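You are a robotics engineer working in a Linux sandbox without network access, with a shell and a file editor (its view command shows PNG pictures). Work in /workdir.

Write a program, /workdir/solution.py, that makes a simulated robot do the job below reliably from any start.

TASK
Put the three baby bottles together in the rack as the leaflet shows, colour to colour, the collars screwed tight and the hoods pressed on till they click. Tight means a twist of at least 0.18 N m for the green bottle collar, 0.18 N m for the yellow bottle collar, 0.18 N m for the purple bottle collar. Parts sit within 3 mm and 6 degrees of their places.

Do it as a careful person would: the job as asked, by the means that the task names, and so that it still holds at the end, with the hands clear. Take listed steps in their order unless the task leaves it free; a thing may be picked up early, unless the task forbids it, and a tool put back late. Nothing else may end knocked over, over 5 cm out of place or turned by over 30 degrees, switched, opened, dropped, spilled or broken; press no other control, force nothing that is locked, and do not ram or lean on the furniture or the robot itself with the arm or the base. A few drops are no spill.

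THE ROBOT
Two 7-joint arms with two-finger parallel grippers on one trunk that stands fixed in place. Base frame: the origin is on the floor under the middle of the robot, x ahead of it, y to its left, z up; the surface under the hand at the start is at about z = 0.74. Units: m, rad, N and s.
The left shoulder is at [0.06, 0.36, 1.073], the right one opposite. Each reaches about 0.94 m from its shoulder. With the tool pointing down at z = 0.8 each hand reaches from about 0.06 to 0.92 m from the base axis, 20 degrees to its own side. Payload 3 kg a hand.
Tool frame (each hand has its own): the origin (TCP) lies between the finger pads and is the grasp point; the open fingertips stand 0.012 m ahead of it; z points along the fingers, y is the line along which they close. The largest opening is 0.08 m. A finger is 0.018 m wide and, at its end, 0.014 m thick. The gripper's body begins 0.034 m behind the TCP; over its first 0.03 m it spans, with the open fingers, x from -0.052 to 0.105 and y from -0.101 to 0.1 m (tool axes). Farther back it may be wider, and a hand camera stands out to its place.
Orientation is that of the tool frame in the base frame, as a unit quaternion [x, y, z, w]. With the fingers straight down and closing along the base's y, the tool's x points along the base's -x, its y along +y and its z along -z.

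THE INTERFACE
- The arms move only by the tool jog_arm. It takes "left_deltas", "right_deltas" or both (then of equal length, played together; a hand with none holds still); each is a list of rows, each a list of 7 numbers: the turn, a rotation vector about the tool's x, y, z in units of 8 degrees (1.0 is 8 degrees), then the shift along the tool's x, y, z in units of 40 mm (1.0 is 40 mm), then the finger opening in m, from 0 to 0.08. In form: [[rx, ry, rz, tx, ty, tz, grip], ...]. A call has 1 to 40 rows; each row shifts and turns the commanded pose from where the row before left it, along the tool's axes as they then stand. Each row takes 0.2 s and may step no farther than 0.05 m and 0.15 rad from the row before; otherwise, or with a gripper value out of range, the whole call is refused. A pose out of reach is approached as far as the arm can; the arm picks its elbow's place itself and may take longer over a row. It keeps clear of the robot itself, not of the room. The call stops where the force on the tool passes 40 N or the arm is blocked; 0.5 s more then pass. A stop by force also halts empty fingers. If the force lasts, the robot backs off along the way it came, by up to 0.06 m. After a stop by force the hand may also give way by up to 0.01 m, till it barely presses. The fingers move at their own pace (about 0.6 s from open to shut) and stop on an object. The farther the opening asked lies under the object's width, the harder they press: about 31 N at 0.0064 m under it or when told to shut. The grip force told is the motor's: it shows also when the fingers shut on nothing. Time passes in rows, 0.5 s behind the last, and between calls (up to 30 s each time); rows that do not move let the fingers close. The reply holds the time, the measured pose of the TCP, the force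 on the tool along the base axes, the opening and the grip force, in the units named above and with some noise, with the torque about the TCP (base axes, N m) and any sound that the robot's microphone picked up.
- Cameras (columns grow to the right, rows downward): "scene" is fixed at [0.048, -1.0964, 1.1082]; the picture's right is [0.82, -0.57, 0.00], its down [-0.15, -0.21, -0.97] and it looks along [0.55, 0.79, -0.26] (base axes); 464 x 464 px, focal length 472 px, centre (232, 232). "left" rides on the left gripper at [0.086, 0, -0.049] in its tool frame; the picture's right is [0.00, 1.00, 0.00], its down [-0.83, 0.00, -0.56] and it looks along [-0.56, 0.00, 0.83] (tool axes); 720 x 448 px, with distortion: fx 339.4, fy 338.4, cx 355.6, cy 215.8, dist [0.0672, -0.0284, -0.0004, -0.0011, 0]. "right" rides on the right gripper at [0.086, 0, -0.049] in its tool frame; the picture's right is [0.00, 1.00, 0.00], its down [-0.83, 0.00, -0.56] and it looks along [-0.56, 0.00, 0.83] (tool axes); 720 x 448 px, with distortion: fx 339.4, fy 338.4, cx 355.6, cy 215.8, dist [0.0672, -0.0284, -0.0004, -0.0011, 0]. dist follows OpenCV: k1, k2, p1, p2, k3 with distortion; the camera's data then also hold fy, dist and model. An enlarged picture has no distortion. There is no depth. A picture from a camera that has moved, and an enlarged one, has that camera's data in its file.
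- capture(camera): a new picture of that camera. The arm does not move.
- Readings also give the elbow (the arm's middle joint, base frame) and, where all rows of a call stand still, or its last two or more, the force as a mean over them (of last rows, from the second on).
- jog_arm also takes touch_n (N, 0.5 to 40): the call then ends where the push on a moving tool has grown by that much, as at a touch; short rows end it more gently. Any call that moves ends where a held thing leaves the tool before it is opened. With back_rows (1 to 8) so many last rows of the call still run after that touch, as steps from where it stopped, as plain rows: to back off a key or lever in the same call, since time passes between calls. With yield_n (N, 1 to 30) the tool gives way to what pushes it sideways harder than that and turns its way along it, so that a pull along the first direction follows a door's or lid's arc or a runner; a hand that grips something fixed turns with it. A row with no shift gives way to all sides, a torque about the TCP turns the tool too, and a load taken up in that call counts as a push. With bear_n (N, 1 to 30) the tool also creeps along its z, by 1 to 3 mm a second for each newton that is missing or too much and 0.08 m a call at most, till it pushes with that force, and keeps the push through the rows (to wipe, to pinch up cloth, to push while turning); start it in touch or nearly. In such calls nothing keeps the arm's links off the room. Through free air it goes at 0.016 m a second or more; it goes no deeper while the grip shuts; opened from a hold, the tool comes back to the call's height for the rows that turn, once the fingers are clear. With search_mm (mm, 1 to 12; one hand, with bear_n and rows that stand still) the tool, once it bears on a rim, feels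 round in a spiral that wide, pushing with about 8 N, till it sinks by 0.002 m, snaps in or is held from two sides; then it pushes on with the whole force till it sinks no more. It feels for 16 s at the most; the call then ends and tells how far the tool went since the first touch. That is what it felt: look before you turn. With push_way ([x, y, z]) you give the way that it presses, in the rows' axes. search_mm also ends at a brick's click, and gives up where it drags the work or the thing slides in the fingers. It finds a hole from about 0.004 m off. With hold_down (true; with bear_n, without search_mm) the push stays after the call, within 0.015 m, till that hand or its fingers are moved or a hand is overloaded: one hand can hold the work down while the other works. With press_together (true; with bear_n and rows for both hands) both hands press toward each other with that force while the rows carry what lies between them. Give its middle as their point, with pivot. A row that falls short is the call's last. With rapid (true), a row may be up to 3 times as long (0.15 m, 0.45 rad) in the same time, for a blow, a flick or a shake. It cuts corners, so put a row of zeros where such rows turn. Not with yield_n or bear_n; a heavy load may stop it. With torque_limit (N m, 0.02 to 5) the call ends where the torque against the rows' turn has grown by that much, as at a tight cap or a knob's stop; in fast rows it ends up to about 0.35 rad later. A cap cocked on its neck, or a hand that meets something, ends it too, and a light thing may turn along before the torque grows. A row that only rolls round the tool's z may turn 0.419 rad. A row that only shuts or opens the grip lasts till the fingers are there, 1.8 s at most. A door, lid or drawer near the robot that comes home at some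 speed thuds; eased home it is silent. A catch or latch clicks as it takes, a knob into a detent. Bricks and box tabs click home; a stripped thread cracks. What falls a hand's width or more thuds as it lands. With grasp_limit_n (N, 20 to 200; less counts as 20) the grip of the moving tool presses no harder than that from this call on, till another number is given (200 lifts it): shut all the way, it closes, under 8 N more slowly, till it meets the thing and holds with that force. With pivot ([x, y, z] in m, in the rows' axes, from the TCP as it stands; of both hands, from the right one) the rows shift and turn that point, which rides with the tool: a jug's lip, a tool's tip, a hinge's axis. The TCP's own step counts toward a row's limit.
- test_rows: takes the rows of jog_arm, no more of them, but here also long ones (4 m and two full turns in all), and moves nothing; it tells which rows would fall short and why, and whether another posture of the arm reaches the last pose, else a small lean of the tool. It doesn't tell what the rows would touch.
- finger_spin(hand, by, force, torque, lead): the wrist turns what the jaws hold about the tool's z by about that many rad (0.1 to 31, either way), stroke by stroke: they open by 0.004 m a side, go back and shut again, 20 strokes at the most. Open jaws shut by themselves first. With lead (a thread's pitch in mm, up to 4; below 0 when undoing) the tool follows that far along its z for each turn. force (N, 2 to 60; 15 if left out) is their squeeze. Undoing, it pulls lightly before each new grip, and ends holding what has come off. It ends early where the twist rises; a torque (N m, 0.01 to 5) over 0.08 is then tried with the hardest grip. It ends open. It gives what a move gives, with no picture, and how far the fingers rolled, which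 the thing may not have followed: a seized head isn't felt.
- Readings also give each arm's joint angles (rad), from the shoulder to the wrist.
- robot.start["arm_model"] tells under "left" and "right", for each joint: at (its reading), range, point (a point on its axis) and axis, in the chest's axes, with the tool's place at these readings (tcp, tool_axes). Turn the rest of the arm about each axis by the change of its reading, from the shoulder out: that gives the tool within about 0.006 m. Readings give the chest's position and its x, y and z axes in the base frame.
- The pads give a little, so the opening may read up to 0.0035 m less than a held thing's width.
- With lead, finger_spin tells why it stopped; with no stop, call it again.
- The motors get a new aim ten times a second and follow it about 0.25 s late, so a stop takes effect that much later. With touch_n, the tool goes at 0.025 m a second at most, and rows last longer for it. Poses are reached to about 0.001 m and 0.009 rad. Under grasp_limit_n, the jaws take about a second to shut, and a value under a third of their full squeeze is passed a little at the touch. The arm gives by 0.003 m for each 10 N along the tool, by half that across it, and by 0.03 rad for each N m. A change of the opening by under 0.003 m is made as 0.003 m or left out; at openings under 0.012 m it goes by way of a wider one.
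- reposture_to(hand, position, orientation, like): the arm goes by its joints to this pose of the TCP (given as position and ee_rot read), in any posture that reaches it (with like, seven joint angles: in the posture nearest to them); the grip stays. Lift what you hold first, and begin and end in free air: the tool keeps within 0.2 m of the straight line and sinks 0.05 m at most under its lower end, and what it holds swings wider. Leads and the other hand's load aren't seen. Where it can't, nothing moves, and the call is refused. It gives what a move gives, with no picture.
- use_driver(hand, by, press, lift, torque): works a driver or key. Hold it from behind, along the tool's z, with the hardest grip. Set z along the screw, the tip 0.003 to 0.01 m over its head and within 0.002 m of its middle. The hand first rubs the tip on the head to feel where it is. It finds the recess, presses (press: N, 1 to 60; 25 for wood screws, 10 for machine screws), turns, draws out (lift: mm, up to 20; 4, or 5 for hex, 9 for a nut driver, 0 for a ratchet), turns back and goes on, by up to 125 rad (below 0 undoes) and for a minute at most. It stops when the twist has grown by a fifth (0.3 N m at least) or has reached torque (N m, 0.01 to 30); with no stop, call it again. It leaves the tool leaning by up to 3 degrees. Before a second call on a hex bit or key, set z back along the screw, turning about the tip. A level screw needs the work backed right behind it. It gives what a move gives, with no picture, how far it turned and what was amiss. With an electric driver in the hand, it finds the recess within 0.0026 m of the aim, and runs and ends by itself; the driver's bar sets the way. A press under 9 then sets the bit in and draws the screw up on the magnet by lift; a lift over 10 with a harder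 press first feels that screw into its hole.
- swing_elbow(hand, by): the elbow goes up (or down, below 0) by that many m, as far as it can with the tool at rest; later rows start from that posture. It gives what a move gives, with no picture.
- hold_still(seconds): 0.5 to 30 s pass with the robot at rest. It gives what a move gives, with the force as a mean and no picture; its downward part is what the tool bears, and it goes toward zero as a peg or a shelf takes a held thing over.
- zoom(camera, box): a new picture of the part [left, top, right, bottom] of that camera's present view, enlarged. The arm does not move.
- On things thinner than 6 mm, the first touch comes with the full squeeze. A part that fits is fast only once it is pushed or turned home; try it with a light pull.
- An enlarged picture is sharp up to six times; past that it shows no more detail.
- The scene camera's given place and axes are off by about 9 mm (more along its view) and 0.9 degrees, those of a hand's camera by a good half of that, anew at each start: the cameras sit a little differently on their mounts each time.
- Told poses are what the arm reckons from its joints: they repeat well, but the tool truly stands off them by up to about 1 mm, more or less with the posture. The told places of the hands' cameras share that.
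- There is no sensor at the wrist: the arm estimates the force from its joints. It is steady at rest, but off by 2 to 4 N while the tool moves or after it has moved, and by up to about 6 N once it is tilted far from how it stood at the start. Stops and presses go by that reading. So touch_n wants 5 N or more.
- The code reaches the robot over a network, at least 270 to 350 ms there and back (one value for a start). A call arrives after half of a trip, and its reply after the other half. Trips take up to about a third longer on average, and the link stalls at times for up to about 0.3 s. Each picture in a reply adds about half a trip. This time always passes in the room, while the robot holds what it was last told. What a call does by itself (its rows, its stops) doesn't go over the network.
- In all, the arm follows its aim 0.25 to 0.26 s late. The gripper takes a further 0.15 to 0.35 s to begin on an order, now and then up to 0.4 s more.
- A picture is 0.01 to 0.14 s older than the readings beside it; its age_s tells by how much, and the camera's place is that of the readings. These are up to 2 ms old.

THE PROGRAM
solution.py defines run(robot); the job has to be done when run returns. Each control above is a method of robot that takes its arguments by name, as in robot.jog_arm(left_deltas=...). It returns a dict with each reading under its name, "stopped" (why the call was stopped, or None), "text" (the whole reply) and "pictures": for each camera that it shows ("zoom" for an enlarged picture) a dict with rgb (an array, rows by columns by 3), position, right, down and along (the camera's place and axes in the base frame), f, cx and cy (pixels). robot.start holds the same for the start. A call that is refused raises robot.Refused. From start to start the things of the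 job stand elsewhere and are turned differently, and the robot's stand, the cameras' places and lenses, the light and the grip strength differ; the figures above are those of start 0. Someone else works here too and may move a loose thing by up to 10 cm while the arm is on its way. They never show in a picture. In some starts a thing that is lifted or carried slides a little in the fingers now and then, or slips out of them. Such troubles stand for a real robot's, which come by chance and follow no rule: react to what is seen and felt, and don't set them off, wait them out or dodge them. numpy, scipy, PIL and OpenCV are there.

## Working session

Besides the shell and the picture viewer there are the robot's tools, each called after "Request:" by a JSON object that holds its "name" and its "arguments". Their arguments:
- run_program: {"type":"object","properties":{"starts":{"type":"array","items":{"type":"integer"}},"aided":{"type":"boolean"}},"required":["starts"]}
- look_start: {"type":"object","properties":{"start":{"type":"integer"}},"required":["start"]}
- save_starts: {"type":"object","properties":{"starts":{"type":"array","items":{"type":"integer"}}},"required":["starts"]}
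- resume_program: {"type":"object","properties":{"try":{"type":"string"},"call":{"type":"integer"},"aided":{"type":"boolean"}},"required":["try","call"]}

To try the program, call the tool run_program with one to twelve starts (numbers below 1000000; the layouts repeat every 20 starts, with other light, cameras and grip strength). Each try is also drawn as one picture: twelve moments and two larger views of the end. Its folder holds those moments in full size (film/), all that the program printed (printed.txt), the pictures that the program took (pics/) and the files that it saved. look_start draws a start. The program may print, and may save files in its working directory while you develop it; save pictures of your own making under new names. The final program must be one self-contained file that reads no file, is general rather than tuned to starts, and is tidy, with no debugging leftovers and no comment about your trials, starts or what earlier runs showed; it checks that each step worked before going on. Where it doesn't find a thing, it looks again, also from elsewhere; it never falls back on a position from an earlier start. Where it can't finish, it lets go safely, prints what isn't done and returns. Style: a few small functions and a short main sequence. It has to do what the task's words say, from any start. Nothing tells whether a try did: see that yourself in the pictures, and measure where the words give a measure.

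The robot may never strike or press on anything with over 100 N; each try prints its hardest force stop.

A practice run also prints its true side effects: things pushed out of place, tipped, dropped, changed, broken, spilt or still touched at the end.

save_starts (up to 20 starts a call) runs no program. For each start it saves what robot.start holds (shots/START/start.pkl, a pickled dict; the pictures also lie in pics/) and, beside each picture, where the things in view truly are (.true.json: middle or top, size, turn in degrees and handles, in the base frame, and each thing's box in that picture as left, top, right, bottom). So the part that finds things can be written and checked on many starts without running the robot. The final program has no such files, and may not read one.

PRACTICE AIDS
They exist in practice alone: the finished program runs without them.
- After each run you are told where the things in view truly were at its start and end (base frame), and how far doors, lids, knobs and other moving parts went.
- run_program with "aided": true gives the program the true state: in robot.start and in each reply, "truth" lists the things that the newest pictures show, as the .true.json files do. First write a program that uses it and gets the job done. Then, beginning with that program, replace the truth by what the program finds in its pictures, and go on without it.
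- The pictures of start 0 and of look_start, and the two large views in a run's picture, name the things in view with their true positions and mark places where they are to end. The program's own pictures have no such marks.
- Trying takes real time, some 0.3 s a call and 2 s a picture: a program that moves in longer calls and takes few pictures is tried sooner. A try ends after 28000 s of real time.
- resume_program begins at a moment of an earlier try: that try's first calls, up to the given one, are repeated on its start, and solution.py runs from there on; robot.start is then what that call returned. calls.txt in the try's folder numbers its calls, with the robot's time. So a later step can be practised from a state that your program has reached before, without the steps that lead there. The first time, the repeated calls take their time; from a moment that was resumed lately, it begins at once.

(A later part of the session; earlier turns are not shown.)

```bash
    for rest, (_, _, arm, stance) in product(RESTS[thing.kind], options):
        grip = np.linalg.inv(tool_pose(stance)) @ thing.pose
        tilt = resting_tilt(grip, rest)
        if abs(tilt) > 55 * DEG or not arm.reaches(stance + UP * 2 * HOVER, stance):
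            continue
        plans = []
        for spot in free_spots(bench, relief, arm)[:24:3]:
            drops = [(put_down_stance(thing, grip, spot, yaw, tilt), 0) for yaw in np.arange(0, 360, 30) * DEG]
            for cost, drop in ranked(arm, drops, relief, opening)[:12 if thing.kind in ("ring", "straw") else 1]:
                placed = Thing(thing.kind, thing.colour, tool_pose(drop) @ grip)
                corners = placed.corners()
                if relief.widened[3][relief.cells(corners)].max() < TABLE + 5 * MM:
                    plans += [(cost + then, spot, drop) for then, _ in grasp_options(bench.fitter, placed, relief, True)[:1]]
            if len(plans) > 2:
                break
        for _, spot, drop in sorted(plans, key=lambda plan: plan[0])[:4]:
            if arm.reaches(drop + UP * 2 * HOVER, drop):
                return arm, stance, spot, rest, drop[3]
    raise Trouble(f"there is no way to take the {thing}")


def pass_over(bench, thing):
    """Put a part down where the fitter can take it as it needs."""
    arm, stance, spot, rest, yaw = plan_pass(bench, thing)
    pick(bench, arm, thing, stance)
    bench.travel(arm, put_down_stance(thing, arm.grip, spot, yaw, resting_tilt(arm.grip, rest)) + UP * 0.04)
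    check_grip(arm)
    drop = put_down_stance(thing, arm.grip, spot, yaw, resting_tilt(arm.grip, rest))
    arm.move(drop + UP * 0.015)
    arm.nudge(drop[:3] - [0, 0, 2.5 * MM] - arm.read("position"), step=2.5 * MM, touch_n=6)
    arm.ease_off()
    thing.pose = tool_pose(drop) @ arm.grip
    arm.open(HANDLING[thing.kind].opening * MM)
    arm.nudge([0, 0, HOVER])
    LOG("passed", thing, arm)


def fitting_stance(bench, arm, seat, foot, yaw):
    """The stance with the held part upright over a seat, its foot so many mm above the bottle's."""
    lead = HANDLING[arm.load.kind].lead
    return stance_with(moved(arm.grip, [0, 0, lead * MM]), moved(seat, [0, 0, (foot + lead) * MM]), yaw, lean(arm.grip))


def fitting_yaws(bench, arm):
    if arm.load.kind != "ring":
        return np.arange(0, 360, 15) * DEG
    handles = heading((tool_pose([0, 0, 0, 0, lean(arm.grip)]) @ arm.grip)[:3, 0])
    return heading(bench.rack.pose[:3, 1]) - handles + np.array([0, np.pi])


def insert(arm, seat):
    """Lower the held part into its place, feeling for the way where it catches."""
    thing, handling = arm.load, HANDLING[arm.load.kind]

    def way_to(foot):
        return moved(seat, [0, 0, (foot + handling.lead) * MM]) - moved(thing.pose, [0, 0, handling.lead * MM])

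    if arm.nudge(way_to(handling.entry + 9), step=5 * MM, touch_n=9):
        for above in (5, 3, 2):
            if np.linalg.norm(way_to(0)[:2]) > 0.3 * MM:
                arm.nudge(way_to(handling.entry + above), step=2 * MM)
        LOG("entry", thing, arm, way_to(handling.entry))
        arm.nudge(way_to(handling.seat - 1), step=2.5 * MM, touch_n=8)
    for _ in range(2):
        LOG("depth", thing, arm, way_to(handling.seat))
        if way_to(handling.seat)[2] > -2.5 * MM:
            return
        arm.wait(2, bear_n=10, search_mm=4, push_way=[float(-c) for c in arm.tool()[2, :3]])
        arm.ease_off()
        arm.nudge([0, 0, min(0, way_to(handling.seat - 1)[2])], step=2.5 * MM, touch_n=10)
    if way_to(handling.seat)[2] < -2.5 * MM:
        arm.nudge(way_to(0) * [0, 0, 1] + [0, 0, (handling.entry + 15) * MM])
        raise Trouble(f"the {thing} doesn't go into its place")


def inspect(bench, thing, colour, view, foot):
    """Measure a fitted part and the bottle under it; tells whether the part sits in its place."""
    bottle = next(part for part in bench.fitted + [thing] if (part.kind, part.colour) == ("bottle", colour))
    seen = Thing("bottle", colour, bench.seats[colour])
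    fit([view], {seen: (seen.pose, np.array([0.7 * MM, 0.7 * MM, 0, 0, 0, 0]))}, (5, 3, 2))
    if view.support(seen)[0] > 0.4:
        bottle.pose = bench.seats[colour] = seen.pose
    LOG("axis", seen, view)
    seat = bench.seats[colour]
    thing.pose = seat @ shift(z=foot * MM) @ turn(z=heading(thing.pose[:3, 0]) - heading(seat[:3, 0]))
    expected = thing.middle()
    spread = np.array([2 * MM, 2 * MM, 1.5 * MM, 2 * DEG, 2 * DEG, (thing.kind == "ring") * 10 * DEG])
    if thing is not bottle:
        fit([view], {thing: (shift(*expected), spread)}, (10, 5, 3, 2))
    LOG("inspect", thing, view, expected)
    return view.support(thing)[0] > 0.35 and np.linalg.norm(thing.middle() - expected) < 3 * MM


def put_on(bench, colour):
    """Fit the part in the fitter's hand to the bottle of a colour."""
    arm, seat = bench.fitter, bench.seats[colour]
    thing, handling = arm.load, HANDLING[arm.load.kind]
    stack = [part for part in bench.fitted if np.linalg.norm((part.middle() - seat[:3, 3])[:2]) < 0.015]
    relief = Relief([part for part in bench.things() if part not in stack + [thing]])
    options = [(fitting_stance(bench, arm, seat, handling.seat, yaw), 0) for yaw in fitting_yaws(bench, arm)]
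    stance = first_in_reach(arm, ranked(arm, options, relief, handling.opening * MM))
    if stance is None:
        raise Trouble(f"the {thing} can't be brought to the rack in this grip")
    top = max(part.corners()[:, 2].max() for part in stack + [bench.rack])
    over = (top - seat[2, 3]) / MM + 22 - (handling.lead if thing.kind == "ring" else 0)
    bench.travel(arm, fitting_stance(bench, arm, seat, over, stance[3]))
    check_grip(arm)
    yaw = stance[3] + min(wrapped(fitting_yaws(bench, arm) - stance[3]), key=abs)
    arm.move(fitting_stance(bench, arm, seat, over - 10, yaw))
    if thing.kind == "hood":
        press_on(arm, seat)
    else:
        insert(arm, seat)
    arm.ease_off()
    arm.open(handling.opening * MM)
    arm.nudge([0, 0, 0.05])
    if not inspect(bench, thing, colour, arm.look(), handling.seat):
        raise Trouble(f"the {thing} doesn't sit in its place")
    bench.loose.remove(thing)
    bench.fitted.append(thing)


def press_on(arm, seat):
    """Press the held hood down until it clicks."""
    thing, handling = arm.load, HANDLING["hood"]
    for above in (9, 4, 2):
        arm.nudge(moved(seat, [0, 0, (handling.entry + above) * MM]) - thing.pose[:3, 3], step=5 * MM, touch_n=9)
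    arm.nudge([0, 0, -0.014], step=2 * MM, touch_n=6)
    for push in (20, 25, 29):
        if "snap" in arm.reply["text"]:
            return
        arm.wait(8, bear_n=push)
    if "snap" not in arm.reply["text"]:
        raise Trouble(f"the {thing} didn't click")


def grip_collar(bench, colour, foot, turning):
    """Take the collar on a bottle by its upper step, with room in the wrist to turn it so far."""
    arm, place = bench.fitter, moved(bench.seats[colour], [0, 0, (foot + 26.5) * MM])
    low, high = arm.yaw_range(place)
    stance = np.array([*place, min(high, max(arm.stance()[3], low + turning)), 0])
    if np.linalg.norm(arm.stance()[:3] - place) > 0.015:
        arm.opening = 0.058
        bench.travel(arm, stance + UP * 0.045)
    else:
        arm.roll(arm.stance()[3] - stance[3])
    arm.move(stance + UP * 2 * MM)
    arm.nudge(place - arm.read("position"), step=2 * MM)
    width = arm.shut(200) / MM
    if not 39 < width < 49:
        raise Trouble(f"the jaws stopped at {width:.0f} mm on the {colour} collar")
    return arm.stance()[3] - low


def screw_tight(bench, colour):
    """Turn a collar on, pressing the bottle into the rack to hold it, until the twist is well over what is asked."""
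    arm, foot, push = bench.fitter, HANDLING["collar"].seat, 19
    for stroke in range(9):
        room = grip_collar(bench, colour, foot, 2 * np.pi)
        arm.wait(5, bear_n=push)
        before = arm.stance()[3]
        arm.roll(room - 45 * DEG, step=0.3, bear_n=push, torque_limit=0.3)
        twists = []
        for _ in range(8):
            arm.roll(5 * DEG, bear_n=push)
            twists.append(arm.read("moment")[2])
        foot = max(104, foot - 3 * (before - arm.stance()[3]) / (2 * np.pi))
        LOG("stroke", colour, arm, before, twists, foot)
        arm.ease_off()
        arm.open(0.058)
        if np.mean(twists[2:]) > 0.3:
            return
        push = min(26, push + 3 * (stroke > 2))
    raise Trouble(f"the {colour} collar doesn't get tight")


def handle_angle(bench, colour):
    """By how much the handles of a bottle are turned off the rack's length, anticlockwise."""
    arm, seat = bench.fitter, bench.seats[colour]
    bench.travel(arm, np.array([*moved(seat, [0, 0, 0.2]), arm.stance()[3], 0]))
    view, rings = arm.look(), []
    for yaw in np.arange(0, 180, 6) * DEG:
        rings.append(Thing("ring", colour, seat @ shift(z=HANDLING["ring"].seat * MM) @ turn(z=yaw)))
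    ring = max(rings, key=lambda ring: np.sum(view.edges(ring, 6)[3]))
    fit([view], {ring: (ring.pose, np.array([MM, MM, 0, 0, 0, 5 * DEG]))}, (8, 4, 2))
    LOG("handles", ring, view)
    next(part for part in bench.fitted if (part.kind, part.colour) == ("ring", colour)).pose = ring.pose
    return wrapped(heading(ring.pose[:3, 0]) - heading(bench.rack.pose[:3, 1]), np.pi)


def align_handles(bench, colour):
    """Turn the whole bottle by its collar, in the tightening sense, until the handles lie along the rack."""
    arm = bench.fitter
    for _ in range(4):
        angle = handle_angle(bench, colour)
        if abs(angle) < 2.5 * DEG:
            return
        grip_collar(bench, colour, 104, angle % np.pi)
        arm.roll(angle % np.pi - 0.5 * DEG, step=0.2)
        arm.open(0.058)
        arm.nudge([0, 0, 0.05])
    raise Trouble(f"the handles of the {colour} bottle don't lie along the rack")

E
cat > src/90_main.py <<'E'

# ---------------------------------------------------------------- the job

def choose(bench, kind, colour):
    """The loose part to fit next and the fitter's grasp of it, which is None if it has to be passed over."""
    parts = [thing for thing in bench.loose if thing.kind == kind and thing.colour in (colour, "blue", "beige")]
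    if not parts:
        raise Trouble(f"no {kind} for the {colour} bottle is to be seen")
    options = [(grasp_options(bench.fitter, thing, bench.relief(without=thing), True), thing) for thing in parts]
    grips, thing = min(options, key=lambda option: option[0][0][0] if option[0] else np.inf)
    return thing, first_in_reach(bench.fitter, grips)


def recover(bench):
    """After a trouble, free the hands and find again what may have moved."""
    near = None
    for arm in bench.arms:
        if arm.load:
            near = arm.load.middle()
            bench.loose.remove(arm.load)
        if arm.opening == 0:
            arm.open(0.06)
            arm.nudge([0, 0, 0.05])
    if bench.missing():
        bench.search(near)


def add_part(bench, kind, colour):
    for _ in range(8):
        try:
            thing, stance = choose(bench, kind, colour)
            if stance is None:
                pass_over(bench, thing)
            else:
                pick(bench, bench.fitter, thing, stance)
                put_on(bench, colour)
                return
        except Trouble as trouble:
            print(f"{trouble}; trying again")
            recover(bench)
    raise Trouble(f"the {colour} bottle has no {kind}")


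def run(robot):
    bench = Bench(robot)
    LOG("start", bench)
    try:
        bench.survey()
        LOG("survey", bench)
        bench.study_rack()
        LOG("survey", bench)
        for kind, colour in product(("bottle", "ring", "straw", "teat", "collar", "hood"), COLOURS):
            add_part(bench, kind, colour)
            if kind == "collar":
                screw_tight(bench, colour)
                bench.fitter.nudge([0, 0, 0.05])
                align_handles(bench, colour)
    except Trouble as trouble:
        print(f"Not done: {trouble}")
    for arm in bench.arms:
        bench.travel(arm, arm.home)
E
python - <<'E'
exec(open('/workdir/dev/ed.py').read())
sub('src/10_head.py','from itertools','from functools import cache\nfrom itertools')
sub('src/40_find.py','def identify','''def absent(thing, views):
    """Whether the pictures show the place of a thing without its colour."""
    shares = []
    for view in views:
        mask = view.cover(thing, slice(1)) * view.open
        if mask.sum() > 60:
            shares.append(np.sum(mask * view.paint[thing.colour]) / mask.sum())
    return bool(shares) and max(shares) < 0.25


def identify''')
E
cat > dev/hook.py <<'E'


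# ======== practice only ========
import pickle, time, traceback
np.set_printoptions(precision=1, suppress=True, linewidth=200)
class Spy:
    def __init__(s, robot): s.r, s.start, s.n, s.clock, s.truth, s.Refused, s.t0 = robot, robot.start, 0, 0, [], robot.Refused, time.time()
    def __getattr__(s, name):
        def call(**k):
            r = getattr(s.r, name)(**k); s.n += 1; s.clock = r.get('clock', s.clock)
            if name == 'capture': s.truth = r.get('truth', [])
            extra = [l for l in r['text'].split('\n') if l.startswith(('heard', 'search')) or 'first touch' in l]
            if name == 'test_rows' and 'fall short' in r['text']: out('  test', r['text'][:170])
            if r['stopped'] or extra:
                h = 'left' if 'left_deltas' in k else 'right'
                out('  STOP' if r['stopped'] else '  note', str(r['stopped'])[:150], [e[:200] for e in extra], {a: b for a, b in k.items() if 'deltas' not in a}, r.get(h + '_position'), r.get(h + '_ft_force'), r.get(h + '_gripper_width'))
            return r
        return call
SPY = BENCH = None; NV = 0
LOGF = open('log.txt', 'w')
def out(*a): print(f'[{SPY.n} {SPY.clock:.0f}s]', *a, file=LOGF, flush=True)
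_print = print
def print(*a, **k):
    if 'file' not in k and SPY: out('PRINT', *a)
    _print(*a, **k)
def terr(t):
    c = [x for x in SPY.truth if t.kind in x['name'] and (t.kind != 'bottle' or 'baby' in x['name']) and (t.colour in x['name'] or t.kind in ('teat', 'straw'))]
    if not c: return ''
    x = min(c, key=lambda x: np.linalg.norm(t.middle() - x['centre']))
    return f"err {(t.middle() - x['centre']) * 1000} tilt {np.degrees(np.arccos(min(1, t.pose[2, 2]))):.1f}/{x.get('tilt', 0)}" + (f" yaw {np.degrees(heading(t.pose[:3, 0])):.1f}/{x['yaw']}" if t.kind == 'ring' else '')
_look = Arm.look
def look(arm):
    v = _look(arm); v.n = SPY.n; v.truth = SPY.truth
    v.meta = dict(hand=arm.name, tool=arm.tool(), width=float(arm.read('gripper_width')), eye=arm.eye.pose, blur=arm.eye.blur, truth=SPY.truth, things=[(t.kind, t.colour, t.pose) for t in BENCH.things()],
                  load=arm.load and (arm.load.kind, arm.load.colour, arm.load.pose), seats=dict(BENCH.seats), tags=[])
    VIEWS[v.n] = v.meta
    return v
VIEWS = {}
Arm.look = look
def LOG(tag, *a):
    global BENCH
    if tag == 'start': BENCH = a[0]; return
    for v in a:
        if isinstance(v, View): v.meta['tags'].append((tag, a[0].kind, a[0].colour, a[0].pose))
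    sup = lambda: 'sup %.2f seen %.2f' % a[1].support(a[0]) + f' pic {a[1].n}'
    if tag == 'survey':
        out('survey', len(BENCH.loose), BENCH.missing(), [(f.kind, f.pose[:2, 3] * 1000) for f in BENCH.fixtures], [(m.eye.pose[:3, 3] * 1000, np.degrees(Rotation.from_matrix(m.eye.pose[:3, :3]).as_rotvec()) * 10) for m in BENCH.arms], 'real %.0f' % (time.time() - SPY.t0))
    elif tag in ('follow', 'axis', 'handles'): out(tag, a[0], a[0].middle() * 1000, sup(), terr(a[0]))
    elif tag in ('picked', 'passed'): out(tag, a[0], a[1].name, np.degrees(a[1].stance()[3:]), 'w %.1f' % (1000 * a[1].read('gripper_width')))
    elif tag == 'grip':
        T = np.linalg.inv(a[2].tool()); g0, g1 = T @ a[3], T @ a[0].pose; L = [0, 0, HANDLING[a[0].kind].lead * MM]
        out(tag, a[0], 'lead moved', (moved(g1, L) - moved(g0, L)) * 1000, 'lean %.1f' % np.degrees(lean(g1) - lean(g0)), sup(), terr(a[0]), '| before', terr(Thing(a[0].kind, a[0].colour, a[3])), np.degrees(a[2].stance()[3:]), 'w %.1f' % (1000 * a[2].read('gripper_width')))
    elif tag in ('entry', 'depth'): out(tag, a[2] * 1000, 'F', a[1].read('ft_force'))
    elif tag == 'inspect': out(tag, a[0], 'off', (a[0].middle() - a[2]) * 1000, sup(), terr(a[0]))
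    elif tag == 'stroke': out(tag, a[0], 'turned %.0f' % np.degrees(a[2] - a[1].stance()[3]), np.round(np.array(a[3]) * 100), 'foot %.1f' % a[4], a[1].read('position') * 1000, a[1].read('ft_force'), 'w %.1f' % (1000 * a[1].read('gripper_width')))
    else: out(tag, *a)
_run = run
def run(robot):
    global SPY
    SPY = Spy(robot)
    try: _run(SPY)
    except Exception: out(traceback.format_exc()); raise
    finally:
        out('end real %.0f cpu %.0f' % (time.time() - SPY.t0, time.process_time())); pickle.dump(VIEWS, open('views.pkl', 'wb'))
E
cat > mk.sh <<'E'
#!/bin/sh
cd /workdir; cat src/*.py dev/hook.py > solution.py; python -m py_compile solution.py && wc -l solution.py; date
E
chmod +x mk.sh; ./mk.sh
```

```text
1226 solution.py
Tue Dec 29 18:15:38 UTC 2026
```

Request:
{"name": "run_program", "arguments": {"starts": [40], "aided": true}}

```text
start 40: the program ran to its end; ended at 290 s after 217 calls; force stops 0; side effects: none; picture: runs/022_start40/film.png
truly, at the start (base frame, m): green banded baby bottle middle [0.663, 0.317, 0.799], turned 114.0 degrees; green handle ring middle [0.586, 0.069, 0.765], turned 171.0 degrees; vent straw middle [0.346, -0.535, 0.752], turned -177.0 degrees; bottle teat middle [0.445, -0.115, 0.759], turned 170.0 degrees; yellow banded baby bottle middle [0.787, 0.221, 0.799], turned 149.0 degrees; yellow handle ring middle [0.404, 0.239, 0.765], turned 3.0 degrees; vent straw middle [0.734, -0.488, 0.752], turned 50.0 degrees; bottle teat middle [0.359, -0.359, 0.759], turned -69.0 degrees; purple banded baby bottle middle [0.45, 0.024, 0.799], turned -173.0 degrees; purple handle ring middle [0.41, 0.13, 0.765], turned -25.0 degrees; vent straw middle [0.437, -0.444, 0.752], turned 165.0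 degrees; bottle teat middle [0.48, -0.278, 0.759], turned 55.0 degrees; green bottle collar middle [0.358, -0.093, 0.75], turned 122.0 degrees; green bottle hood middle [0.635, -0.678, 0.764], turned 49.0 degrees; yellow bottle collar middle [0.606, 0.181, 0.75], turned 172.0 degrees; yellow bottle hood middle [0.464, -0.561, 0.764], turned 70.0 degrees
truly, at the end (base frame, m): green banded baby bottle middle [0.48, -0.2, 0.799], turned 45.0 degrees; green handle ring middle [0.586, 0.069, 0.765], turned 171.0 degrees; vent straw middle [0.346, -0.535, 0.752], turned -177.0 degrees; bottle teat middle [0.445, -0.115, 0.759], turned 170.0 degrees; yellow banded baby bottle middle [0.787, 0.221, 0.799], turned 149.0 degrees; yellow handle ring middle [0.404, 0.239, 0.765], turned 3.0 degrees; vent straw middle [0.734, -0.488, 0.752], turned 50.0 degrees; bottle teat middle [0.359, -0.359, 0.759], turned -69.0 degrees; purple banded baby bottle middle [0.45, 0.024, 0.799], turned -173.0 degrees; purple handle ring middle [0.41, 0.13, 0.765], turned -25.0 degrees; vent straw middle [0.437, -0.444, 0.752], turned 165.0 degrees; bottle teat middle [0.48, -0.278, 0.759], turned 55.0 degrees; green bottle collar middle [0.358, -0.093, 0.75], turned 122.0 degrees; green bottle hood middle [0.635, -0.678, 0.764], turned 49.0 degrees; yellow bottle collar middle [0.606, 0.181, 0.75], turned 172.0 degrees; yellow bottle hood middle [0.464, -0.561, 0.764], turned 70.0 degrees
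Not done: the green bottle has no bottle
```

```bash
cd /workdir && cat runs/022_start40/log.txt | cut -c1-260 | head -150
```

```text
[22 52s] survey 18 [] [('rack', array([ 589.2, -200. ])), ('leaflet', array([ 702.8, -193. ])), ('stand', array([ 613.5, -510.5]))] [(array([-4.6, -1.9, 10.3]), array([-4.7,  0.9,  1.5])), (array([-5.3, -0.8,  8.6]), array([-5.6, -2.6,  4. ]))] real 34
[30 75s] survey 18 [] [('rack', array([ 590.3, -200.4])), ('leaflet', array([ 702.8, -193. ])), ('stand', array([ 615.3, -515.1]))] [(array([-4.6, -1.9, 10.3]), array([-4.7,  0.9,  1.5])), (array([-5.1,  1.9,  8.9]), array([-3.1, -2.1,  3.2]))] real 47
[32 75s]   test left hand would fall short: row 5, 6 (row 5: the arm would meet the other arm; short by 0.146 m and 0.192 rad; no clear posture reaches the last pose from here; it does w
[36 89s] follow green bottle [661.5 318.2 799. ] sup 0.93 seen 1.00 pic 36 err [-1.5  1.2  0. ] tilt 0.0/0
[41 99s] picked green bottle left [-0.3 -0.2] w 35.1
[43 101s] grip green bottle lead moved [-2.5  0.5  3.1] lean -0.0 sup 0.85 seen 0.73 pic 43 err [ 0.4 -0.2 -2.7] tilt 0.2/0 | before err [-2.   0.6  0.4] tilt 0.2/0 [-29.9  -0. ] w 35.1
[47 108s] passed green bottle left [-29.8  -0. ] w 60.3
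[48 108s]   test right hand would fall short: row 4, 5 (row 4: the arm would meet the other arm; short by 0.185 m and 0.175 rad; no clear posture reaches the last pose from here)
[49 108s]   test right hand would fall short: row 4, 5 (row 4: the arm would meet the other arm; short by 0.175 m and 0.227 rad; no clear posture reaches the last pose from here)
[50 108s]   test right hand would fall short: row 4, 5 (row 4: the arm would meet the other arm; short by 0.186 m and 0.122 rad; no clear posture reaches the last pose from here)
[51 108s]   test right hand would fall short: row 4, 5 (row 4: the arm would meet the other arm; short by 0.157 m and 0.262 rad; no clear posture reaches the last pose from here)
[52 108s]   test right hand would fall short: row 4, 5 (row 4: the arm would meet the other arm; short by 0.155 m and 0.052 rad; no clear posture reaches the last pose from here)
[53 108s]   test right hand would fall short: row 4, 5 (row 4: the arm would meet the other arm; short by 0.137 m and 0.262 rad; no clear posture reaches the last pose from here)
[54 108s]   test right hand would fall short: row 4, 5 (row 4: the arm would meet the other arm; short by 0.16 m and 0.0 rad; no clear posture reaches the last pose from here)
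[55 108s]   test right hand would fall short: row 4, 5 (row 4: the arm would meet the other arm; short by 0.111 m and 0.262 rad; no clear posture reaches the last pose from here)
[56 108s]   test right hand would fall short: row 4, 5 (row 4: the arm would meet the other arm; short by 0.185 m and 0.175 rad; no clear posture reaches the last pose from here)
[60 115s] follow green bottle [498.1 180.8 799.1] sup 0.89 seen 1.00 pic 60 err [-1.9  0.8  0.1] tilt 0.1/0
[65 124s] picked green bottle left [-15.3  -0.1] w 34.5
[67 128s] grip green bottle lead moved [-2.9 -1.   2.6] lean -0.3 sup 0.84 seen 0.74 pic 67 err [ 0.4 -0.8 -2.2] tilt 0.4/0 | before err [-0.2  1.8  0.4] tilt 0.5/0 [-59.8   0. ] w 34.5
[71 135s] passed green bottle left [-59.7  -0.1] w 59.7
[72 135s]   test right hand would fall short: row 3, 4 (row 3: the arm would meet the other arm; short by 0.14 m and 0.087 rad; no clear posture reaches the last pose from here)
[73 135s]   test right hand would fall short: row 3, 4 (row 3: the arm would meet the other arm; short by 0.123 m and 0.157 rad; no clear posture reaches the last pose from here)
[74 135s]   test right hand would fall short: row 2, 3, 4 (row 2: the arm would meet the other arm; short by 0.012 m and 0.0 rad; no clear posture reaches the last pose from here)
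[75 135s]   test right hand would fall short: row 3, 4 (row 3: the arm would meet the other arm; short by 0.124 m and 0.227 rad; no clear posture reaches the last pose from here; it does 
[76 135s]   test right hand would fall short: row 2, 3, 4 (row 2: the arm would meet the other arm; short by 0.016 m and 0.017 rad; no clear posture reaches the last pose from here)
[77 135s]   test right hand would fall short: row 3, 4 (row 3: the arm would meet the other arm; short by 0.123 m and 0.297 rad; no clear posture reaches the last pose from here; it does 
[78 135s]   test right hand would fall short: row 2, 3, 4 (row 2: the arm would meet the other arm; short by 0.019 m and 0.017 rad; no clear posture reaches the last pose from here)
[79 135s]   test right hand would fall short: row 3, 4 (row 3: the arm would meet the other arm; short by 0.123 m and 0.384 rad; no clear posture reaches the last pose from here; it does 
[80 135s]   test right hand would fall short: row 3, 4 (row 3: the arm would meet the other arm; short by 0.14 m and 0.087 rad; no clear posture reaches the last pose from here)
[84 141s] follow green bottle [ 478.9 -198.   799.1] sup 0.90 seen 1.00 pic 84 err [-1.1  1.   0.1] tilt 0.2/0
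[89 151s] picked green bottle left [-59.9  -0.1] w 34.8
[91 152s] grip green bottle lead moved [-2.2 -0.4  2.6] lean -0.3 sup 0.84 seen 0.73 pic 91 err [ 0.5 -0.9 -2.5] tilt 0.2/0 | before err [-0.3  0.8  0.1] tilt 0.6/0 [-59.9  -0.5] w 34.8
[95 160s] passed green bottle left [-59.9  -0.5] w 59.7
[96 160s]   test right hand would fall short: row 3, 4 (row 3: the arm would meet the other arm; short by 0.142 m and 0.087 rad; no clear posture reaches the last pose from here)
[97 160s]   test right hand would fall short: row 3, 4 (row 3: the arm would meet the other arm; short by 0.123 m and 0.157 rad; no clear posture reaches the last pose from here)
[98 160s]   test right hand would fall short: row 2, 3, 4 (row 2: the arm would meet the other arm; short by 0.013 m and 0.0 rad; no clear posture reaches the last pose from here)
[99 160s]   test right hand would fall short: row 3, 4 (row 3: the arm would meet the other arm; short by 0.123 m and 0.227 rad; no clear posture reaches the last pose from here; it does 
[100 160s]   test right hand would fall short: row 2, 3, 4 (row 2: the arm would meet the other arm; short by 0.018 m and 0.017 rad; no clear posture reaches the last pose from here)
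[101 160s]   test right hand would fall short: row 3, 4 (row 3: the arm would meet the other arm; short by 0.123 m and 0.297 rad; no clear posture reaches the last pose from here; it does 
[102 160s]   test right hand would fall short: row 2, 3, 4 (row 2: the arm would meet the other arm; short by 0.019 m and 0.017 rad; no clear posture reaches the last pose from here)
[103 160s]   test right hand would fall short: row 3, 4 (row 3: the arm would meet the other arm; short by 0.121 m and 0.384 rad; no clear posture reaches the last pose from here; it does 
[104 160s]   test right hand would fall short: row 3, 4 (row 3: the arm would meet the other arm; short by 0.142 m and 0.087 rad; no clear posture reaches the last pose from here)
[108 166s] follow green bottle [ 477.9 -198.3  799. ] sup 0.87 seen 1.00 pic 108 err [-1.1  1.7  0. ] tilt 0.1/0
[113 176s] picked green bottle left [-60.4   0.4] w 34.2
[115 178s] grip green bottle lead moved [-2.5 -0.2  2.4] lean -0.1 sup 0.84 seen 0.73 pic 115 err [ 0.5 -0.7 -2.2] tilt 0.6/1 | before err [-0.5  1.4  0.2] tilt 0.6/1 [-59.9   0. ] w 34.2
[119 185s] passed green bottle left [-59.9   0.4] w 60.0
[120 185s]   test right hand would fall short: row 3, 4 (row 3: the arm would meet the other arm; short by 0.142 m and 0.087 rad; no clear posture reaches the last pose from here)
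[121 185s]   test right hand would fall short: row 3, 4 (row 3: the arm would meet the other arm; short by 0.118 m and 0.157 rad; no clear posture reaches the last pose from here)
[122 185s]   test right hand would fall short: row 2, 3, 4 (row 2: the arm would meet the other arm; short by 0.012 m and 0.0 rad; no clear posture reaches the last pose from here)
[123 185s]   test right hand would fall short: row 3, 4 (row 3: the arm would meet the other arm; short by 0.12 m and 0.227 rad; no clear posture reaches the last pose from here; it does w
[124 185s]   test right hand would fall short: row 2, 3, 4 (row 2: the arm would meet the other arm; short by 0.016 m and 0.017 rad; no clear posture reaches the last pose from here)
[125 185s]   test right hand would fall short: row 3, 4 (row 3: the arm would meet the other arm; short by 0.12 m and 0.297 rad; no clear posture reaches the last pose from here; it does w
[126 185s]   test right hand would fall short: row 2, 3, 4 (row 2: the arm would meet the other arm; short by 0.018 m and 0.017 rad; no clear posture reaches the last pose from here)
[127 185s]   test right hand would fall short: row 3, 4 (row 3: the arm would meet the other arm; short by 0.118 m and 0.367 rad; no clear posture reaches the last pose from here; it does 
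[128 185s]   test right hand would fall short: row 3, 4 (row 3: the arm would meet the other arm; short by 0.142 m and 0.087 rad; no clear posture reaches the last pose from here)
[132 191s] follow green bottle [ 478.9 -198.7  799.1] sup 0.87 seen 1.00 pic 132 err [-1.1  1.3  0.1] tilt 0.3/0
[137 201s] picked green bottle left [-60.2  -0.1] w 33.9
[139 202s] grip green bottle lead moved [-2.6  0.7  2.6] lean -0.4 sup 0.84 seen 0.74 pic 139 err [ 0.6 -0.1 -2.3] tilt 0.6/0 | before err [-0.9  1.7  0.3] tilt 0.6/0 [-60.2   0.2] w 33.9
[143 209s] passed green bottle left [-59.7  -0.4] w 60.0
[144 209s]   test right hand would fall short: row 3, 4 (row 3: the arm would meet the other arm; short by 0.14 m and 0.087 rad; no clear posture reaches the last pose from here)
[145 209s]   test right hand would fall short: row 3, 4 (row 3: the arm would meet the other arm; short by 0.123 m and 0.157 rad; no clear posture reaches the last pose from here)
[146 209s]   test right hand would fall short: row 2, 3, 4 (row 2: the arm would meet the other arm; short by 0.013 m and 0.0 rad; no clear posture reaches the last pose from here)
[147 209s]   test right hand would fall short: row 3, 4 (row 3: the arm would meet the other arm; short by 0.127 m and 0.227 rad; no clear posture reaches the last pose from here; it does 
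[148 209s]   test right hand would fall short: row 2, 3, 4 (row 2: the arm would meet the other arm; short by 0.018 m and 0.017 rad; no clear posture reaches the last pose from here)
[149 209s]   test right hand would fall short: row 3, 4 (row 3: the arm would meet the other arm; short by 0.124 m and 0.297 rad; no clear posture reaches the last pose from here; it does 
[150 209s]   test right hand would fall short: row 2, 3, 4 (row 2: the arm would meet the other arm; short by 0.021 m and 0.017 rad; no clear posture reaches the last pose from here)
[151 209s]   test right hand would fall short: row 3, 4 (row 3: the arm would meet the other arm; short by 0.121 m and 0.384 rad; no clear posture reaches the last pose from here; it does 
[152 209s]   test right hand would fall short: row 3, 4 (row 3: the arm would meet the other arm; short by 0.14 m and 0.087 rad; no clear posture reaches the last pose from here)
[156 216s] follow green bottle [ 478.4 -197.9  799.1] sup 0.88 seen 1.00 pic 156 err [-1.6  1.1  0.1] tilt 0.1/0
[161 224s] picked green bottle left [-60.    0.1] w 33.9
[163 226s] grip green bottle lead moved [-2.7 -0.2  3. ] lean -0.3 sup 0.84 seen 0.74 pic 163 err [-0.1 -0.1 -2. ] tilt 0.3/0 | before err [-1.1  2.1  1. ] tilt 0.1/0 [-60.  -0.] w 33.9
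[167 233s] passed green bottle left [-60.   -0.4] w 60.0
[168 233s]   test right hand would fall short: row 3, 4 (row 3: the arm would meet the other arm; short by 0.14 m and 0.087 rad; no clear posture reaches the last pose from here)
[169 233s]   test right hand would fall short: row 3, 4 (row 3: the arm would meet the other arm; short by 0.124 m and 0.157 rad; no clear posture reaches the last pose from here)
[170 233s]   test right hand would fall short: row 2, 3, 4 (row 2: the arm would meet the other arm; short by 0.012 m and 0.0 rad; no clear posture reaches the last pose from here)
[171 233s]   test right hand would fall short: row 3, 4 (row 3: the arm would meet the other arm; short by 0.124 m and 0.227 rad; no clear posture reaches the last pose from here; it does 
[172 233s]   test right hand would fall short: row 2, 3, 4 (row 2: the arm would meet the other arm; short by 0.016 m and 0.017 rad; no clear posture reaches the last pose from here)
[173 233s]   test right hand would fall short: row 3, 4 (row 3: the arm would meet the other arm; short by 0.123 m and 0.297 rad; no clear posture reaches the last pose from here; it does 
[174 233s]   test right hand would fall short: row 2, 3, 4 (row 2: the arm would meet the other arm; short by 0.019 m and 0.017 rad; no clear posture reaches the last pose from here)
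[175 233s]   test right hand would fall short: row 3, 4 (row 3: the arm would meet the other arm; short by 0.123 m and 0.384 rad; no clear posture reaches the last pose from here; it does 
[176 233s]   test right hand would fall short: row 3, 4 (row 3: the arm would meet the other arm; short by 0.14 m and 0.087 rad; no clear posture reaches the last pose from here)
[180 239s] follow green bottle [ 478.7 -198.1  799. ] sup 0.90 seen 1.00 pic 180 err [-1.3  0.9  0. ] tilt 0.1/0
[185 249s] picked green bottle left [-60.    0.3] w 34.2
[187 250s] grip green bottle lead moved [-2.5  0.1  2.6] lean -0.2 sup 0.84 seen 0.73 pic 187 err [-0.1 -0.6 -2.9] tilt 0.2/0 | before err [-1.4  1.3 -0.3] tilt 0.1/0 [-60.    0.4] w 34.2
[189 255s]   STOP stopped in row 8 (left hand): the force on the tool changed by as much as was asked; the commanded pose now lies on the row's line, as far along as th [] {'touch_n': 6} [0.4789, -0.1978, 0.8524] [1.1, -0.5, 1.9] 0.0342
[191 258s] passed green bottle left [-60.    0.1] w 60.3
[192 258s]   test right hand would fall short: row 3, 4 (row 3: the arm would meet the other arm; short by 0.14 m and 0.087 rad; no clear posture reaches the last pose from here)
[193 258s]   test right hand would fall short: row 3, 4 (row 3: the arm would meet the other arm; short by 0.12 m and 0.157 rad; no clear posture reaches the last pose from here)
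[194 258s]   test right hand would fall short: row 2, 3, 4 (row 2: the arm would meet the other arm; short by 0.012 m and 0.0 rad; no clear posture reaches the last pose from here)
[195 258s]   test right hand would fall short: row 3, 4 (row 3: the arm would meet the other arm; short by 0.121 m and 0.227 rad; no clear posture reaches the last pose from here; it does 
[196 258s]   test right hand would fall short: row 2, 3, 4 (row 2: the arm would meet the other arm; short by 0.016 m and 0.017 rad; no clear posture reaches the last pose from here)
[197 258s]   test right hand would fall short: row 3, 4 (row 3: the arm would meet the other arm; short by 0.12 m and 0.297 rad; no clear posture reaches the last pose from here; it does w
[198 258s]   test right hand would fall short: row 2, 3, 4 (row 2: the arm would meet the other arm; short by 0.018 m and 0.017 rad; no clear posture reaches the last pose from here)
[199 258s]   test right hand would fall short: row 3, 4 (row 3: the arm would meet the other arm; short by 0.118 m and 0.367 rad; no clear posture reaches the last pose from here; it does 
[200 258s]   test right hand would fall short: row 3, 4 (row 3: the arm would meet the other arm; short by 0.14 m and 0.087 rad; no clear posture reaches the last pose from here)
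[204 264s] follow green bottle [ 477.8 -198.7  799.1] sup 0.87 seen 1.00 pic 204 err [-1.2  1.3  0.1] tilt 0.2/0
[209 274s] picked green bottle left [-60.    0.1] w 34.2
[211 275s] grip green bottle lead moved [-3.  -0.2  2.8] lean -0.2 sup 0.83 seen 0.73 pic 211 err [-0.2 -0.6 -3. ] tilt 0.2/0 | before err [-1.5  1.9 -0.2] tilt 0.5/0 [-60.   -0.3] w 34.2
[215 282s] passed green bottle left [-60.    0.4] w 60.3
[215 282s] PRINT Not done: the green bottle has no bottle
[217 290s] end real 211 cpu 15
```

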